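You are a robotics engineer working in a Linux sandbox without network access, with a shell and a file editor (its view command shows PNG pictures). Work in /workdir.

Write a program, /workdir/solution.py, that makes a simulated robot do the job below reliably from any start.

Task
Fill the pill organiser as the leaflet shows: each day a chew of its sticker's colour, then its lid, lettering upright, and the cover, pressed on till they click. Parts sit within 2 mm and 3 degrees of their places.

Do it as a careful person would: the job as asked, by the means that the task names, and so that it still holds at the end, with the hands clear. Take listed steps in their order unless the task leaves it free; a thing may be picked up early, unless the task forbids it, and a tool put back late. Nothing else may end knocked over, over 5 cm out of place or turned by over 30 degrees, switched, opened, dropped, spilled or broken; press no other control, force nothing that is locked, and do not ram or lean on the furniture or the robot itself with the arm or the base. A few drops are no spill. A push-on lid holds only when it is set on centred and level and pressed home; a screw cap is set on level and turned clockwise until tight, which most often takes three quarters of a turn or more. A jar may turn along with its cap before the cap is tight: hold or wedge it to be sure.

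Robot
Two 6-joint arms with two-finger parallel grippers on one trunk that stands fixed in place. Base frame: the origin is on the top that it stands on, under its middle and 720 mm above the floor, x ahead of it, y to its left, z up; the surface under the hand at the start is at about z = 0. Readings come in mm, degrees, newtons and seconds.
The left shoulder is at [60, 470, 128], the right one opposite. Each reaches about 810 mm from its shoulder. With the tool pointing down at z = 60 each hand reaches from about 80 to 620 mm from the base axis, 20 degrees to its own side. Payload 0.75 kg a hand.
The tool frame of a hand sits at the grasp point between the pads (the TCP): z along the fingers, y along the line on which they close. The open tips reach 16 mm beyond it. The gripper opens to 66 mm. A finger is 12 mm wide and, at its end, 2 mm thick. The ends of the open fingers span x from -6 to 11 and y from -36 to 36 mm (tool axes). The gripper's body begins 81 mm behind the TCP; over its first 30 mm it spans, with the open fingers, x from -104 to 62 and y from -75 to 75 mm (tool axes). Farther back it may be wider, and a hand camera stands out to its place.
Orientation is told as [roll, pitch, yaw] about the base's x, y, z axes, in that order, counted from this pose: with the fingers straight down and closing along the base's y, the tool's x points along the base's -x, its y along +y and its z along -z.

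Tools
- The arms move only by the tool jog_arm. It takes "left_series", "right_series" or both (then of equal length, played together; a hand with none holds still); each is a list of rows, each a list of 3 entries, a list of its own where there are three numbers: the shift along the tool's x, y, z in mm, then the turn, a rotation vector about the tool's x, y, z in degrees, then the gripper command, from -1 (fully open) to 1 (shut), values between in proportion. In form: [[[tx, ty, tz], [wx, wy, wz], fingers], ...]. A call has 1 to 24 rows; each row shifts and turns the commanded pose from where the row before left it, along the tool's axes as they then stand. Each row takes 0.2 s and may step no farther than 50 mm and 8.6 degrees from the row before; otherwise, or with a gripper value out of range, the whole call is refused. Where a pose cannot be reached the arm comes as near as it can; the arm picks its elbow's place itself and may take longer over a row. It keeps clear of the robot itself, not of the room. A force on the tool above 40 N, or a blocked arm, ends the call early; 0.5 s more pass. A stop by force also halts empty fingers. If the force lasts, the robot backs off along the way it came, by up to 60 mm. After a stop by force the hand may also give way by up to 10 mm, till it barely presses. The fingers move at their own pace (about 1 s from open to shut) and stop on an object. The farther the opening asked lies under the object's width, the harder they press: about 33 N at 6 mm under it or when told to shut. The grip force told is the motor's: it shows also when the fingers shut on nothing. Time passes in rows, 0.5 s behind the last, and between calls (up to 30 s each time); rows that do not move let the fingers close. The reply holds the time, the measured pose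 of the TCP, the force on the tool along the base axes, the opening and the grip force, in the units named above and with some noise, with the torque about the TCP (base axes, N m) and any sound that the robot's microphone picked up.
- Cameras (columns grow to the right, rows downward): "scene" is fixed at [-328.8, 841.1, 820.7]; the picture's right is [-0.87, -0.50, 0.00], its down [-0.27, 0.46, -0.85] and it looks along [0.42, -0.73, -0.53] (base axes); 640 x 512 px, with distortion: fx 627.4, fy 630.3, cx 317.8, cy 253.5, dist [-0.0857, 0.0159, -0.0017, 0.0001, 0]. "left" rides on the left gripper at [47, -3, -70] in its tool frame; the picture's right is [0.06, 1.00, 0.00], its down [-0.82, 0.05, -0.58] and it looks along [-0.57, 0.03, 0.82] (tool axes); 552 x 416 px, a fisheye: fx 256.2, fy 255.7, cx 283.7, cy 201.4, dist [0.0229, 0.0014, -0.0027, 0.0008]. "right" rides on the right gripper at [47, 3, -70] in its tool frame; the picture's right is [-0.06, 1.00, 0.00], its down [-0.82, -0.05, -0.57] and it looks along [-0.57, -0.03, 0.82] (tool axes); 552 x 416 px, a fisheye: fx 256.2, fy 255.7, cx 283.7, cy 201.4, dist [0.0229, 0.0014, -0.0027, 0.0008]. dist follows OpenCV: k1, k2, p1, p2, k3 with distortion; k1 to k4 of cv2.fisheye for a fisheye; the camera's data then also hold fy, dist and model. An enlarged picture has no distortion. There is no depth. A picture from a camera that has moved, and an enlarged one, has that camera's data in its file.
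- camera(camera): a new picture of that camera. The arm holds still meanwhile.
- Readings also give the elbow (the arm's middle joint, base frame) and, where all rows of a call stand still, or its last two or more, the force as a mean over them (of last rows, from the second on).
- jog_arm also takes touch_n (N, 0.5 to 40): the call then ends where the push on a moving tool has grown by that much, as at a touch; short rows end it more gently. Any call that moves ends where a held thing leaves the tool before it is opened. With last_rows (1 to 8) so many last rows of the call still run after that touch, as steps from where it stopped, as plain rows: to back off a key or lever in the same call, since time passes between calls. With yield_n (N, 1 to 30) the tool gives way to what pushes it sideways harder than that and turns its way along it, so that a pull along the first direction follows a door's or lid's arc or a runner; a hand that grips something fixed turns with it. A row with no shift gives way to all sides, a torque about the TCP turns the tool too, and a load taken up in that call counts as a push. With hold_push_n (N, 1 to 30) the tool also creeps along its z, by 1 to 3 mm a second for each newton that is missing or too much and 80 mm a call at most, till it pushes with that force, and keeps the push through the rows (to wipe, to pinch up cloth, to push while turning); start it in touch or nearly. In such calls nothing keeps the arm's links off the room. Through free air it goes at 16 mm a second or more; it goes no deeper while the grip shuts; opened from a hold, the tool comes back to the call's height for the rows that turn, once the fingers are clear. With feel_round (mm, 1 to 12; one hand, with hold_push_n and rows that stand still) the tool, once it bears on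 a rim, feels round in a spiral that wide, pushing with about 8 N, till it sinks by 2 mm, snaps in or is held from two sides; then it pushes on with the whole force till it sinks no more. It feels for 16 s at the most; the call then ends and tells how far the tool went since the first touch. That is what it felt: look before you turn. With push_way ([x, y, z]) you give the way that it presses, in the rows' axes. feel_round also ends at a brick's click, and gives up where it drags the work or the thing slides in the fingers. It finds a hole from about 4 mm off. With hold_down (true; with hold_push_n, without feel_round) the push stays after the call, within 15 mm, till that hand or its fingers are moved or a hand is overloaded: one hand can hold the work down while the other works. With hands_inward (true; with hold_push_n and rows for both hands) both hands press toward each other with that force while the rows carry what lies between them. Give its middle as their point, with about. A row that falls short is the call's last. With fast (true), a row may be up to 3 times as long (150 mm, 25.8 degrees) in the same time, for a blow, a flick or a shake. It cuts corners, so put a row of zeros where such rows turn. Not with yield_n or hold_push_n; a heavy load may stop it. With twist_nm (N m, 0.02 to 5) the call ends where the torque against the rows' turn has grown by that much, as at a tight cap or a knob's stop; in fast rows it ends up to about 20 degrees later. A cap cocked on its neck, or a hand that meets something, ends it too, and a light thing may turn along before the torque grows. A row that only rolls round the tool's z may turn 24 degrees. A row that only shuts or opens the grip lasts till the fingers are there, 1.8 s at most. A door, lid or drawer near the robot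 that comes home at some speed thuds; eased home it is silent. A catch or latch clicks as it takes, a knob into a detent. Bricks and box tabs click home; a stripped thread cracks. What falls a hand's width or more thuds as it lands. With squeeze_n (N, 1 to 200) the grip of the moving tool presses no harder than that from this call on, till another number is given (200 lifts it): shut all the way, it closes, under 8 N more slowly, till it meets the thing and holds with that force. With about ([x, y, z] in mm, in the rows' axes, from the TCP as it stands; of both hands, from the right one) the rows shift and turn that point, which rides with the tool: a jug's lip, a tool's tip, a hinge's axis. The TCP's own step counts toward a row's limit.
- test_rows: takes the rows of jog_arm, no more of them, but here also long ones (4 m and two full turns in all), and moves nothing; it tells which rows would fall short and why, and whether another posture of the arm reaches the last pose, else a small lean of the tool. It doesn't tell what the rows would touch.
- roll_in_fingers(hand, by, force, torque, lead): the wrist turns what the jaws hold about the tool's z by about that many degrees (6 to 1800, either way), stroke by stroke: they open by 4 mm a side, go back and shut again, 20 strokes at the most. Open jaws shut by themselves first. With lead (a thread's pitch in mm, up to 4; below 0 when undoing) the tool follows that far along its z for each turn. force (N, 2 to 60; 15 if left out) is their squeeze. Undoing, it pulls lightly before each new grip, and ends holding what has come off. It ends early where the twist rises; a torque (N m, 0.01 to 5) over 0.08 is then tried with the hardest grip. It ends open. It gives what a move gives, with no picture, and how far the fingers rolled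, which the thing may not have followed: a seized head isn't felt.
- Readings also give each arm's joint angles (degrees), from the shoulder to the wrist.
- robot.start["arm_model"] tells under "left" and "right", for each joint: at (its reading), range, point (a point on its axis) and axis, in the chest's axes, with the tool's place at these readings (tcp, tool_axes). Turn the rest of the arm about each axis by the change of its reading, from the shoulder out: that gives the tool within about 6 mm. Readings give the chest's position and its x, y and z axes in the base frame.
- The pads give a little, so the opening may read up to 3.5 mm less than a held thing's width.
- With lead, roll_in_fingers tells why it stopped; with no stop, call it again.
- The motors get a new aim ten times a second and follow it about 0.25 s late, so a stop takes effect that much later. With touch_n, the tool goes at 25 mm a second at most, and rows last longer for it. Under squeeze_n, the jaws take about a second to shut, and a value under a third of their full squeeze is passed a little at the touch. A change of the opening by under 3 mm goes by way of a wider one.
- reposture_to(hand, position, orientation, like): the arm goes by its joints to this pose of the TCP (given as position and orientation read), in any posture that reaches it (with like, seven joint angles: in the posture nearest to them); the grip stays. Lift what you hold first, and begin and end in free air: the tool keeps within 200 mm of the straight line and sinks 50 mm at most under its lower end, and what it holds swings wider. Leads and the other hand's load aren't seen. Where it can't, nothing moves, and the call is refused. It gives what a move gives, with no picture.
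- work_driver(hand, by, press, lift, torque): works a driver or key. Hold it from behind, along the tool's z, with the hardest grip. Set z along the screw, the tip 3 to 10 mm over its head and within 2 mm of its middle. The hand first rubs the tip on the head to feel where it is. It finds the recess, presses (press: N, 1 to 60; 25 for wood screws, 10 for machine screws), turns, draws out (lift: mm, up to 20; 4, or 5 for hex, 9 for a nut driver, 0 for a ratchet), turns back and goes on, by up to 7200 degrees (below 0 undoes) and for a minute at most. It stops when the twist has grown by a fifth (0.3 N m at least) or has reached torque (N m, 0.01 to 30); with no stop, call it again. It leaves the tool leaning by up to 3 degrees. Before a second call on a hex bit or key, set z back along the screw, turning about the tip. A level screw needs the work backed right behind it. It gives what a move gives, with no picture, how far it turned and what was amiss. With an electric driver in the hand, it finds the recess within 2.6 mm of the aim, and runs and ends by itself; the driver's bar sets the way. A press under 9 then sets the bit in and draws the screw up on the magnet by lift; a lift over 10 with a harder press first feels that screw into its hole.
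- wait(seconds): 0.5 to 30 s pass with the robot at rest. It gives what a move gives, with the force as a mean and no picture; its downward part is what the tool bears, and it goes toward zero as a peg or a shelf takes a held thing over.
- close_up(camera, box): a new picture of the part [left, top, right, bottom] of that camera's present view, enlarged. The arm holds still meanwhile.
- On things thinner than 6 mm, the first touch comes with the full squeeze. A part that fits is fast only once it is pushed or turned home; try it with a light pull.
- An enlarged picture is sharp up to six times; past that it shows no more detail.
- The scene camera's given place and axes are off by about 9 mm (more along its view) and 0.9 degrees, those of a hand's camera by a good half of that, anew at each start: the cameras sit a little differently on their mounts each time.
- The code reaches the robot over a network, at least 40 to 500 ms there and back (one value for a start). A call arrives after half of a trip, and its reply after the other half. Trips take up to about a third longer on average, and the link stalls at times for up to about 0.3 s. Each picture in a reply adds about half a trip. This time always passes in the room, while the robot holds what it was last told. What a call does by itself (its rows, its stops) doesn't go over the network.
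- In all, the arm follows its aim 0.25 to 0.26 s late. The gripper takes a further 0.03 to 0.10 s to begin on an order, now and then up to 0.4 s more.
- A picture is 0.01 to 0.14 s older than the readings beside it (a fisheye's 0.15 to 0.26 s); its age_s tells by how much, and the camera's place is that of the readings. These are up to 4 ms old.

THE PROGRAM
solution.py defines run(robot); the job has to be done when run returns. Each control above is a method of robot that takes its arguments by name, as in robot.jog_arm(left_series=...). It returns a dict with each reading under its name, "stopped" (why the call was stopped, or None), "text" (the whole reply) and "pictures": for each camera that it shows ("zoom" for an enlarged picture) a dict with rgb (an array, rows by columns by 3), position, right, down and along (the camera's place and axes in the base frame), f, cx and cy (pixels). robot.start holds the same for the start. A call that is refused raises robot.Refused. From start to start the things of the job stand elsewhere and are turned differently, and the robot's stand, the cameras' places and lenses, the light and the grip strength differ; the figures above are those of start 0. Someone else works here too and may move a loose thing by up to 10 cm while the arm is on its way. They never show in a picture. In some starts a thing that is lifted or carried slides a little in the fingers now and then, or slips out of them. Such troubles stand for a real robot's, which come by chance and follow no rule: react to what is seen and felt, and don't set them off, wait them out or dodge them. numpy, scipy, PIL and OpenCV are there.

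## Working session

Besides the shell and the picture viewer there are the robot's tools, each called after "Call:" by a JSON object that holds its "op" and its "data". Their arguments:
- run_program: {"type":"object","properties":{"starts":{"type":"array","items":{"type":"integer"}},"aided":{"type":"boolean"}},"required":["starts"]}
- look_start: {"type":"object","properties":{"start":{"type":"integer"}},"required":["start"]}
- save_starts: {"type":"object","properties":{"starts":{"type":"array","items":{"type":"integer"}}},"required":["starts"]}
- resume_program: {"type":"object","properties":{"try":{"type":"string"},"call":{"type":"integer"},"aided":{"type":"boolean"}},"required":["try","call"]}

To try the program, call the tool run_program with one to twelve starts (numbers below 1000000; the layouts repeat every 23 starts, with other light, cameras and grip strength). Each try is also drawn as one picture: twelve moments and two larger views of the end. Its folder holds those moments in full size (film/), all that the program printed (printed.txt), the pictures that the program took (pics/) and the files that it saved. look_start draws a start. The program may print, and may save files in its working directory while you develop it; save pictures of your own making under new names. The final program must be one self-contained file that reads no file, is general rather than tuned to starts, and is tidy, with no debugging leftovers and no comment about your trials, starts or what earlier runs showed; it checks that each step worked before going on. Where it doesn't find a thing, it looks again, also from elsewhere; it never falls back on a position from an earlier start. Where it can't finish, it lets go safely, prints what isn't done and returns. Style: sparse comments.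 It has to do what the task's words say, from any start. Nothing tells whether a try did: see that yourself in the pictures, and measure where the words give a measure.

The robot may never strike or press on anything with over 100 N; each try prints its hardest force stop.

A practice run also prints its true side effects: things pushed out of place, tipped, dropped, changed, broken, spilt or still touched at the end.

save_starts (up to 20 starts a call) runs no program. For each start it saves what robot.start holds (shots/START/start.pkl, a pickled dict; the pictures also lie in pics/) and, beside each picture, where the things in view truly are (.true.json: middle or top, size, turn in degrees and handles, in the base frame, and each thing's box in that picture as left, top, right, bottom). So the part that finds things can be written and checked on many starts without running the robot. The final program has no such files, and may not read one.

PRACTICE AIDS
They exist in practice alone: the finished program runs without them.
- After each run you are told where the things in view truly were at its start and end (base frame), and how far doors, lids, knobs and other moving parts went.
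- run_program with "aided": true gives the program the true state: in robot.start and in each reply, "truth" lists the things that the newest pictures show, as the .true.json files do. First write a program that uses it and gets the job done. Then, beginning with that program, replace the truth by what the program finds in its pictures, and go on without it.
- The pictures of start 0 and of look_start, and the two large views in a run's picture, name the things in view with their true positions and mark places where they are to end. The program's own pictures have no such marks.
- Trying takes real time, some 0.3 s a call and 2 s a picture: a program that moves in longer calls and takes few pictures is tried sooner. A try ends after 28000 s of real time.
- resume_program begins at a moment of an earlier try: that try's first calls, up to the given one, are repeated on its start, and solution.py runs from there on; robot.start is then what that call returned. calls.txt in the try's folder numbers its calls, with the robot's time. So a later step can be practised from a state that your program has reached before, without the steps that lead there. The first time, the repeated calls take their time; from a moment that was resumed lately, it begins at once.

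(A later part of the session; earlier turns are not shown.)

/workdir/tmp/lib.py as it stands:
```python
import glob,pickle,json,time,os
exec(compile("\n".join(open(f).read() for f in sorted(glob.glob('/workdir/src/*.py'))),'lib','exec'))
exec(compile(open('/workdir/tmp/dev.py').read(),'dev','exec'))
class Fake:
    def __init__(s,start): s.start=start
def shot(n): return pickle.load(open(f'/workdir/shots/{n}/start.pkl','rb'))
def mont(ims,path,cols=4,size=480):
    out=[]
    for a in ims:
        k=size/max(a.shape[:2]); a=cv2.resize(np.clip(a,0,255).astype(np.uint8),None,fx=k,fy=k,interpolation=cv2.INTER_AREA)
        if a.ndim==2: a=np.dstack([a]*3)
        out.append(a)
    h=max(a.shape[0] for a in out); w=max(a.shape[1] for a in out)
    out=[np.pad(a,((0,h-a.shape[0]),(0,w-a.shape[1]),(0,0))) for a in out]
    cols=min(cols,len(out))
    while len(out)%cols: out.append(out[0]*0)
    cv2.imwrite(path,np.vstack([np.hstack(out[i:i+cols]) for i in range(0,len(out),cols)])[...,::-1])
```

View /workdir/start0/pics/000_scene.png

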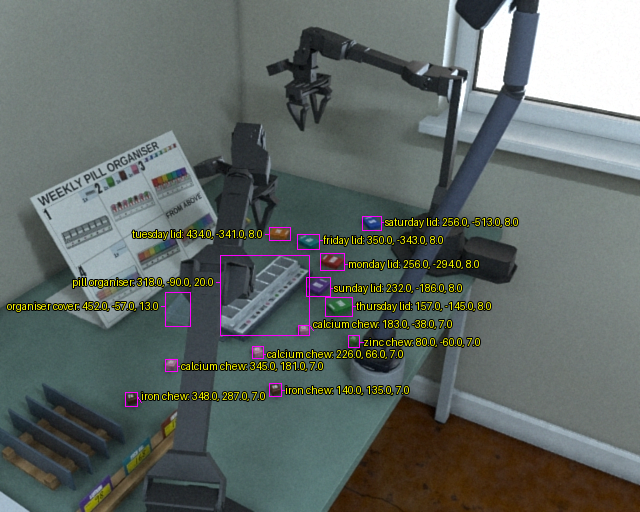

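```bash
cd /workdir && grep -n "DONE chew" runs/028_start34/trace.txt; awk '/DONE chew 2/{f=1} f{print} /DONE chew 3/{exit}' runs/028_start34/trace.txt | cut -c1-150 | head -90
```

```text
46:[74] DONE chew 0
74:[103] DONE chew 1
107:[145] DONE chew 2
184:[242] DONE chew 3
212:[273] DONE chew 4
236:[297] DONE chew 5
275:[346] DONE chew 6
[145] DONE chew 2
[145] PLAN green chew right (0, 8) [119.1 107.6 -45. ] -> [333.7 -87.9   9.   90.4]
[152]   measure green chew 0.99 123 [-0.2 -0.   0.2  0.7  0.3  0.4]
[154]   measure green chew 1.00 124 [-0.5  0.2  1.4  0.4  0.  -0.4]
[155]   settle 0.99
[157]   settle 0.55
[158]   measure green chew 0.96 120 [-0.  -0.3 -0.  -0.  -0.  -1.1]
[159]   fingers 0.0 gap 17.7 moved [ 0.7  0.9  0.1 -0.2  0.2 -0. ] elbow 50
[159]   grip green chew 17.7 [1.  0.  0.4 0.  0.6 0. ]
[162]   letter 0.97 [-0.2  0.  -1.7 -0.4  0.6 -1.5]
[162]   letter 0.97 [ 0.   0.  -2.2 -0.6  0.2 -1.6]
[162]   org True 0.90 402 [-0.1 -0.1  0.   0.1 -0.6 -0.1]
[162]   on seat [ 2.4  0.5 33.1 -0.7  0.  -1.1]
[164]   letter 0.98 [ 0.1  0.  -0.1  0.  -0.2 -0.1]
[164]   org True 0.90 437 [-0.2 -0.1  0.1  0.2 -0.6 -0.1]
[164]   on seat [ 0.2 -0.4  6.3  0.  -0.2 -0.6]
[168]   settle 0.43
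[169]   settle 1.75
[170]   letter 0.97 [-0.1  0.   0.2 -0.1  0.   0.1]
[170]   org True 0.89 440 [-0.2 -0.   0.1  0.1 -0.7 -0. ]
[170]   on seat [ 0.1 -1.6  0.2 -0.   0.4  0.1]
[173]   settle 0.39
[174]   settle 2.81
[175]   letter 0.97 [ 0.   0.  -0.1 -0.1 -0.  -0.1]
[175]   org True 0.90 442 [-0.2 -0.   0.1  0.1 -0.6 -0. ]
[175]   on seat [ 1.5 -0.9  2.3  0.3 -0.2 -0.2]
[176]   settle 1.48
[177]   letter 0.97 [-0.1 -0.   0.1 -0.1  0.   0.1]
[177]   org True 0.89 439 [-0.2 -0.   0.1  0.1 -0.6  0. ]
[177]   on seat [ 0.1 -1.5  0.9 -0.   0.   0.1]
[183]   settle 0.34
[184]   settle 2.09
[185]   letter 0.98 [ 0.   0.   0.  -0.1  0.3 -0.1]
[185]   org True 0.87 422 [-0.2 -0.   0.   0.  -0.6 -0. ]
[185]   on seat [ 1.4 -1.2  0.1 -0.3 -0.4  0. ]
[190]   settle 0.55
[191]   settle 2.43
[192]   letter 0.98 [-0.   0.   0.1 -0.1 -0.1  0.1]
[192]   org True 0.88 436 [-0.2 -0.1  0.2  0.2 -0.7 -0.1]
[192]   on seat [ 0.8 -0.7  0.7  0.2  0.1  0.3]
[193]   fingers 20.9 gap 20.6 moved [-0.4 -0.4  0.   0.1 -0.2 -0. ] elbow 77
[195]   org True 0.93 433 [-0.1 -0.1 -0.   0.2 -0.5 -0.1]
[195]   letter 0.99 [ 2.5 -1.7 -0.4 -0.1  0.2  0.3]
[195] SEEN green chew 3 [ 2.4 -1.7 -0.4 -0.1  0.2  0.3] 
[196]   fingers 22.4 gap 22.6 moved [ 0.   0.  -0.4  0.  -0.  -0. ] elbow 73
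[198]   org True 0.83 368 [-0.1 -0.1  0.1  0.2 -0.5 -0.1]
[198]   letter 0.98 [ 2.5 -1.9 -0.2 -0.1  0.1  0.3]
[198] SEEN green chew 3 [ 2.5 -1.9 -0.2 -0.1  0.1  0.3] 
[203]   settle 0.48
[205]   settle 0.53
[207]   settle 1.53
[208]   fingers 22.4 gap 22.8 moved [-0.  0. -0.  0.  0.  0.] elbow 78
[210]   org True 0.91 433 [-0.1 -0.1 -0.1  0.2 -0.5 -0.1]
[210]   letter 0.99 [ 2.5 -1.8 -0.4  0.1  0.2  0.3]
[210] SEEN green chew 3 [ 2.4 -1.8 -0.4  0.1  0.2  0.3] 
[211]   fingers 22.4 gap 22.6 moved [-0.1 -0.1 -0.5  0.  -0.1  0. ] elbow 74
[213]   org True 0.84 372 [-0.2 -0.1  0.1  0.2 -0.5 -0.1]
[213]   letter 0.98 [ 2.6 -1.9 -0.1 -0.   0.1  0.5]
[213] SEEN green chew 3 [ 2.5 -1.9 -0.1 -0.   0.1  0.5] 
[223]   settle 2.45
[225]   settle 1.26
[227]   settle 2.87
[228]   fingers 22.4 gap 22.6 moved [-0.  0.  0.  0.  0.  0.] elbow 80
[230]   org True 0.89 442 [-0.2 -0.1 -0.   0.2 -0.5 -0.1]
[230]   letter 0.99 [ 2.5 -1.8 -0.2  0.1  0.2  0.2]
[230] SEEN green chew 3 [ 2.4 -1.8 -0.2  0.1  0.2  0.2] 
[231]   fingers 22.4 gap 22.6 moved [ 0.  -0.1 -0.5  0.1 -0.1  0.1] elbow 77
[233]   org True 0.82 381 [-0.1 -0.1  0.1  0.2 -0.5 -0.1]
[233]   letter 0.98 [ 2.6 -1.9 -0.1 -0.2  0.2  0.2]
[233] SEEN green chew 3 [ 2.5 -1.9 -0.1 -0.2  0.2  0.2] 
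[235]   settle 0.43
[237]   settle 2.33
[239]   settle 3.59
[240]   fingers 22.4 gap 22.4 moved [-0.  -0.  -0.   0.  -0.  -0.1] elbow 77
[242]   org True 0.91 430 [-0.1 -0.1  0.   0.1 -0.6 -0.1]
[242]   letter 0.99 [ 2.4 -1.8 -0.2  0.   0.3  0.3]
[242] SEEN green chew 3 [ 2.3 -1.8 -0.2  0.   0.3  0.3] 
[242] DONE chew 3
```

```bash
cd /workdir && cat tmp/t42.py; python3 tmp/t42.py 024,028 0.95 | tail -40; cat tmp/t43.py; cat tmp/rp.py
```

```text
import glob,re,sys,numpy as np
np.set_printoptions(precision=1,suppress=True,linewidth=200)
V=lambda s:np.array([float(x) for x in re.search(r'\[([-\d. ]+)\][^\[]*$',s).group(1).split()])
rows=[]
for f in sorted(sum([glob.glob(f'/workdir/runs/{p}_*/trace.txt') for p in sys.argv[1].split(',')],[])):
    L=open(f).read().split('\n'); seat=fing=None; n=0
    for l in L:
        if 'on seat' in l: seat=V(l); n+=1
        if 'grip ' in l: n=0
        m=re.search(r'fingers (2[01]\.\d) gap',l)
        if m and seat is not None and fing is None: fing=V(l); el=int(l.split()[-1]); call=l.split()[0]
        if 'SEEN' in l and 'chew' in l and fing is not None and 'None' not in l:
            a=V(l.split('truth')[0]); rows.append((f.split('/')[3],call,seat,fing,a,el,n)); seat=fing=None
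        if 'PLAN' in l: seat=fing=None
D=np.array([r[4][:2]-r[2][:2] for r in rows]); H=np.array([r[2][2] for r in rows]); B=np.array([r[2][:2] for r in rows]); A=np.array([r[4][:2] for r in rows]); F=np.array([r[3][:3] for r in rows])
N=lambda x:np.linalg.norm(x,axis=1); P=lambda x:np.percentile(x,[50,75,90,97,100])
print(len(rows),'before',P(N(B)),'moved',P(N(D)),'after',P(N(A)),'sd',D.std(0),'mean',D.mean(0))
for lo,hi in ((-9,-.5),(-.5,0),(0,.5),(.5,1),(1,9)):
    k=(H>=lo)&(H<hi); print(lo,hi,k.sum(),P(N(D[k])) if k.any() else '')
print('rounds',np.bincount([r[6] for r in rows]))
for r,d in zip(rows,D):
    if np.linalg.norm(d)>float(sys.argv[2]): print(r[0][-7:],r[1],'before',r[2],'fing',r[3][:3],'moved',d,'yaw',round(r[4][5]-r[2][5],1),'el',r[5])
98 before [0.6 0.9 1.1 1.2 1.4] moved [0.5 0.9 1.4 1.7 2.3] after [0.7 1.  1.3 1.8 2.9] sd [0.6 0.4] mean [-0.3  0.1]
-9 -0.5 11 [0.9 1.4 1.6 1.8 1.9]
-0.5 0 13 [0.7 0.9 1.4 1.5 1.6]
0 0.5 25 [0.4 0.8 1.1 1.3 1.5]
0.5 1 30 [0.4 0.6 0.8 1.7 1.9]
1 9 19 [0.7 1.1 1.4 1.9 2.3]
rounds [ 0  1  1 34 31 12  3  7  2  4  1  2]
start24 [354] before [-0.8  0.1  0.5  1.5  0.8  0.1] fing [-0.1 -0.  -0.1] moved [-1.5 -0.8] yaw 0.2 el 94
start27 [104] before [-0.2 -0.1  1.8  0.1 -0.2 -0. ] fing [-0.1 -0.   0.4] moved [-1.2 -0.4] yaw 0.5 el 48
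start27 [325] before [-0.1 -0.1  0.3 -0.6 -1.1  0. ] fing [ 0.3 -0.2 -0. ] moved [-1.2  0.4] yaw -1.1 el 106
start28 [104] before [ 0.6 -0.2  0.3 -0.1  0.   0. ] fing [ 0.2 -0.5 -0.1] moved [-0.9  0.4] yaw 0.6 el 80
start29 [65] before [-0.2 -0.5  0.3  0.3  0.6 -0.2] fing [-0.1  0.6  0.5] moved [0.4 1.4] yaw -0.2 el 69
start29 [175] before [-0.3 -0.6 -0.8  0.9  0.4  0.1] fing [ 0.5  1.1 -0.6] moved [0.4 1.6] yaw 0.7 el 28
start35 [73] before [-0.6 -0.7  1.7  1.  -0.9 -0.1] fing [ 0.   0.1 -0. ] moved [0.9 1. ] yaw -0.3 el 67
start35 [125] before [ 1.2  0.4 -0.3  1.9  0.  -0.5] fing [ 0.1  0.2 -0. ] moved [-1.4 -0.7] yaw 0.1 el 51
start29 [274] before [0.3 0.  0.1 1.  1.4 0.3] fing [ 0.1 -0.3 -0.1] moved [-0.8 -0.7] yaw 0.1 el 93
start30 [113] before [ 0.2 -1.1 -0.8  1.1 -0.9 -0.1] fing [-0.3 -0.3 -0.2] moved [-1.5  1.2] yaw -0.3 el 93
start31 [211] before [-0.8  0.6  0.2 -1.1 -0.4  0.3] fing [-0.1 -0.2 -0.3] moved [-0.6 -0.9] yaw -0.6 el 56
start32 [309] before [ 0.1 -0.6 -0.2 -0.2 -0.7 -0.2] fing [ 0.1  0.1 -0.1] moved [-1.2  0.8] yaw 0.4 el 109
start33 [101] before [-0.4 -0.9  1.4 -0.8  0.1 -0. ] fing [0.2 0.2 0.4] moved [-1.2  0.2] yaw -0.4 el 75
start33 [250] before [-0.6 -0.1  1.2  0.3  3.   0.1] fing [-0.5  0.5 -0.3] moved [ 1.6 -0.3] yaw 0.0 el 50
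start34 [101] before [ 0.3 -0.2 -0.9 -0.3 -0.1 -0. ] fing [ 0.   0.4 -0.1] moved [-1.3  0.4] yaw 0.4 el 63
start34 [193] before [ 0.8 -0.7  0.7  0.2  0.1  0.3] fing [-0.4 -0.4  0. ] moved [ 1.6 -1. ] yaw 0.0 el 77
start34 [344] before [-0.1  0.  -0.3 -0.6 -0.9 -0.4] fing [-0.  -0.6  0.1] moved [-1.   0.5] yaw 0.5 el 107
start36 [200] before [-1.1 -0.6  3.1 -2.2  2.9  0.2] fing [-0.1 -0.4 -0.2] moved [2.3 0.2] yaw 0.0 el 58
start36 [251] before [-0.5  0.7 -1.6 -0.6  0.3 -0. ] fing [ 1.  -1.  -0.6] moved [-1.2  0.2] yaw 0.7 el 85
start36 [269] before [ 0.4 -1.  -1.6  0.  -0.2 -0.8] fing [-0.1  0.3 -0.1] moved [-1.4  0.3] yaw 0.3 el 83
start36 [394] before [ 0.2 -0.3  0.7  2.5 -0.9  0.1] fing [0.1 0.  0.2] moved [-0.6  0.8] yaw 0.1 el 108
exec(open('/workdir/tmp/rp.py').read().split('R=Replay')[0])
R=Replay(pickle.load(open(f'runs/{sys.argv[1]}/log.pkl','rb')),int(sys.argv[2])+1); out=[]
_n=Table.note
def note(s,eye):
    out.append(dict(n=eye.n,pic=list(R.log[eye.n][2]['pictures'].values())[0],white=eye.arm.white,place=eye.place,blockers=eye.blockers)); _n(s,eye)
Table.note=note
try: _run(R)
except Done: pass
pickle.dump(out,open(f'tmp/wide_{sys.argv[1]}.pkl','wb'))
# replays a run with the present sources and dumps its pictures with their fits
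exec(open('/workdir/tmp/lib.py').read())
exec(open('/workdir/tmp/trace.py').read())
import sys
class Done(BaseException): pass
class Replay:
    Refused=KeyError
    def __init__(s,log,n): s.L=log[:n]; s.start=log[0][2]; s.log=[log[0]]
    def __getattr__(s,n):
        def f(**k):
            if len(s.log)>=len(s.L) or s.L[len(s.log)][0]!=n: raise Done
            s.log.append(s.L[len(s.log)]); r=s.log[-1][2]; return {**r,'pictures':{c:{**p,'rgb':cv2.imdecode(p['rgb'],1)} for c,p in r['pictures'].items()}}
        return f
R=Replay(pickle.load(open(f'runs/{sys.argv[1]}/log.pkl','rb')),int(sys.argv[2]))
_m=Job.measure
def m(s,eye,part,place,*a,**k):
    r=_m(s,eye,part,place,*a,**k); eye.part=(part.kind.name,part.name,r.guess,r.pose,s.held is not None); return r
Job.measure=m
try: _run(R)
except Done: pass
_print(len(R.log))
out=[]
for e in EYES:
    o=getattr(e,'fits',{}).get('organiser_edges')
    out.append(dict(n=e.n,white=e.arm.white,place=e.place,blockers=e.blockers,part=getattr(e,'part',None),org=o.pose if o and o.share>.6 else None,picture=list(R.log[e.n][2]['pictures'].values())[0],truth=R.log[e.n][2].get('truth')))
pickle.dump(out,open(f'runs/{sys.argv[1]}/eyes.pkl','wb'))
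```

```bash
cd /workdir && grep -h SURVEY runs/028_*/trace.txt | cut -c1-700 | head -3; grep -H "MOVED\|PRINT" runs/02[0-8]_*/trace.txt | cut -c1-140 | head -70
```

```text
[49] SURVEY [321.5 -86.7   0.    0.    0.    0.8] ['pink', 'brown', 'pink', 'green', 'brown', 'pink', 'green'] [('Friday lid', 302, -363, 0.54), ('brown chew', 325, 137, 0.96), ('Thursday lid', 359, -253, 0.79), ('pink chew', 388, 95, 0.92), ('Sunday lid', 198, -196, 0.84), ('green chew', 414, 178, 0.93), ('pink chew', 421, 134, 0.92), ('pink chew', 464, 91, 0.75), ('brown chew', 146, -16, 0.51), ('Wednesday lid', 200, -101, 0.69), ('Monday lid', 59, -214, 0.6), ('green chew', 165, 264, 0.67), ('Tuesday lid', 396, -526, 0.48), ('Saturday lid', 570, -353, 0.55), ('clear cover', 448, -72, 0.48)]
[43] SURVEY [ 316.3 -191.1    0.     0.     0.    -0.1] ['pink', 'brown', 'pink', 'green', 'brown', 'pink', 'green'] [('pink chew', 257, 40, 1.61), ('green chew', 301, 26, 1.83), ('Wednesday lid', 327, -400, 0.69), ('Sunday lid', 336, -522, 0.53), ('Saturday lid', 127, -176, 0.72), ('pink chew', 194, -242, 0.53), ('pink chew', 378, 67, 0.78), ('brown chew', 458, 54, 0.64), ('Tuesday lid', 193, -142, 0.66), ('brown chew', 178, -50, 0.81), ('green chew', 216, -41, 1.1), ('Monday lid', 213, -408, 0.67), ('brown chew', 230, 181, 0.06), ('Friday lid', 479, -512, 0.28), ('Thursday lid', 258, -512, 0.67), ('clear cover', 412, -204, 1.05)]
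[43] SURVEY [316.9 -41.3   0.    0.    0.   -0.4] ['pink', 'brown', 'pink', 'green', 'brown', 'pink', 'green'] [('Sunday lid', 221, -163, 0.6), ('pink chew', 228, -112, 0.86), ('Saturday lid', 255, -304, 0.47), ('brown chew', 311, 160, 0.84), ('Thursday lid', 495, -211, 0.66), ('Monday lid', 122, -292, 0.64), ('pink chew', 314, 273, 0.73), ('pink chew', 387, 114, 0.86), ('Tuesday lid', 473, -281, 0.7), ('green chew', 505, 286, 0.57), ('Friday lid', 139, -160, 0.74), ('brown chew', 278, 323, 0.64), ('Wednesday lid', 365, -418, 0.7), ('clear cover', 464, 0, 1.04)]
runs/021_start0/trace.txt:[106] PRINT the pink chew was missed
runs/021_start0/trace.txt:[152] PRINT the pink chew is not seen in its cell
runs/021_start0/trace.txt:[179] PRINT the organiser is not seen well enough
runs/021_start0/trace.txt:[207] PRINT the organiser is not seen well enough
runs/021_start0/trace.txt:[234] PRINT the left arm was stopped: stopped in row 3 (left hand): the force on the tool passed its limit at 46 N
runs/021_start0/trace.txt:[264] PRINT the left arm was stopped: stopped in row 3 (left hand): the force on the tool passed its limit at 40 N
runs/021_start12/trace.txt:[294] PRINT Stopped: stop
runs/023_start24/trace.txt:[224] PRINT the green chew has shifted in the fingers
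runs/023_start24/trace.txt:[254] PRINT the organiser is not seen well enough
runs/023_start24/trace.txt:[286] PRINT the organiser is not seen well enough
runs/023_start24/trace.txt:[745] PRINT Stopped: no way of holding the part works
runs/023_start25/trace.txt:[344] PRINT the organiser is not seen well enough
runs/023_start25/trace.txt:[369] PRINT the organiser is not seen well enough
runs/023_start25/trace.txt:[390] PRINT the organiser is not seen well enough
runs/023_start25/trace.txt:[413] PRINT the organiser is not seen well enough
runs/023_start25/trace.txt:[437] PRINT the organiser is not seen well enough
runs/023_start25/trace.txt:[469] PRINT the organiser is not seen well enough
runs/023_start27/trace.txt:[176]   MOVED green chew True [102.8   8.3 -51.3]
runs/023_start27/trace.txt:[455] PRINT Stopped: no way of holding the part works
runs/023_start35/trace.txt:[217] PRINT the organiser is not seen well enough
runs/023_start35/trace.txt:[241] PRINT the organiser is not seen well enough
runs/023_start35/trace.txt:[265] PRINT the organiser is not seen well enough
runs/023_start35/trace.txt:[289] PRINT the organiser is not seen well enough
runs/023_start35/trace.txt:[313] PRINT the organiser is not seen well enough
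runs/023_start35/trace.txt:[336] PRINT the organiser is not seen well enough
runs/024_start24/trace.txt:[411] PRINT the pink chew was missed
runs/024_start24/trace.txt:[497] PRINT the pink chew was missed
runs/024_start24/trace.txt:[565] PRINT the pink chew was missed
runs/024_start24/trace.txt:[651] PRINT the organiser is not seen well enough
runs/024_start27/trace.txt:[368] PRINT the Tuesday lid has shifted in the fingers
runs/024_start27/trace.txt:[444]   MOVED Thursday lid False [ 436.  -471.9  118.1]
runs/024_start27/trace.txt:[488]   MOVED Thursday lid False [ 436.4 -471.6  116.6]
runs/024_start27/trace.txt:[614] PRINT the organiser is not seen well enough
runs/024_start28/trace.txt:[294]   MOVED green chew True [335.5 231.1 -90. ]
runs/024_start28/trace.txt:[541] PRINT the Sunday lid was missed
runs/024_start29/trace.txt:[201] PRINT the brown chew was missed
runs/024_start29/trace.txt:[216] PRINT the brown chew was missed
runs/024_start29/trace.txt:[234] PRINT the brown chew was missed
runs/024_start29/trace.txt:[250] PRINT the brown chew was missed
runs/024_start29/trace.txt:[305] PRINT the brown chew was missed
runs/024_start29/trace.txt:[361] PRINT the brown chew was missed
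runs/024_start35/trace.txt:[401] PRINT the Monday lid was missed
runs/024_start35/trace.txt:[484] PRINT the Tuesday lid has shifted in the fingers
runs/024_start35/trace.txt:[486] PRINT Stopped: the Tuesday lid has shifted in the fingers
runs/028_start29/trace.txt:[488]   MOVED Friday lid True [ 300.9 -364.4   21.4]
runs/028_start30/trace.txt:[387]   MOVED Thursday lid False [ 258.3 -512.  -114. ]
runs/028_start34/trace.txt:[461] PRINT the Friday lid is not where it was
runs/028_start35/trace.txt:[475]   MOVED Thursday lid False [ 187.6 -367.8   36.9]
runs/028_start35/trace.txt:[519]   MOVED Thursday lid False [ 189.  -370.7   36. ]
runs/028_start35/trace.txt:[563]   MOVED Thursday lid False [ 189.2 -370.6   35.8]
runs/028_start35/trace.txt:[607]   MOVED Thursday lid False [ 189.2 -370.5   35.5]
```

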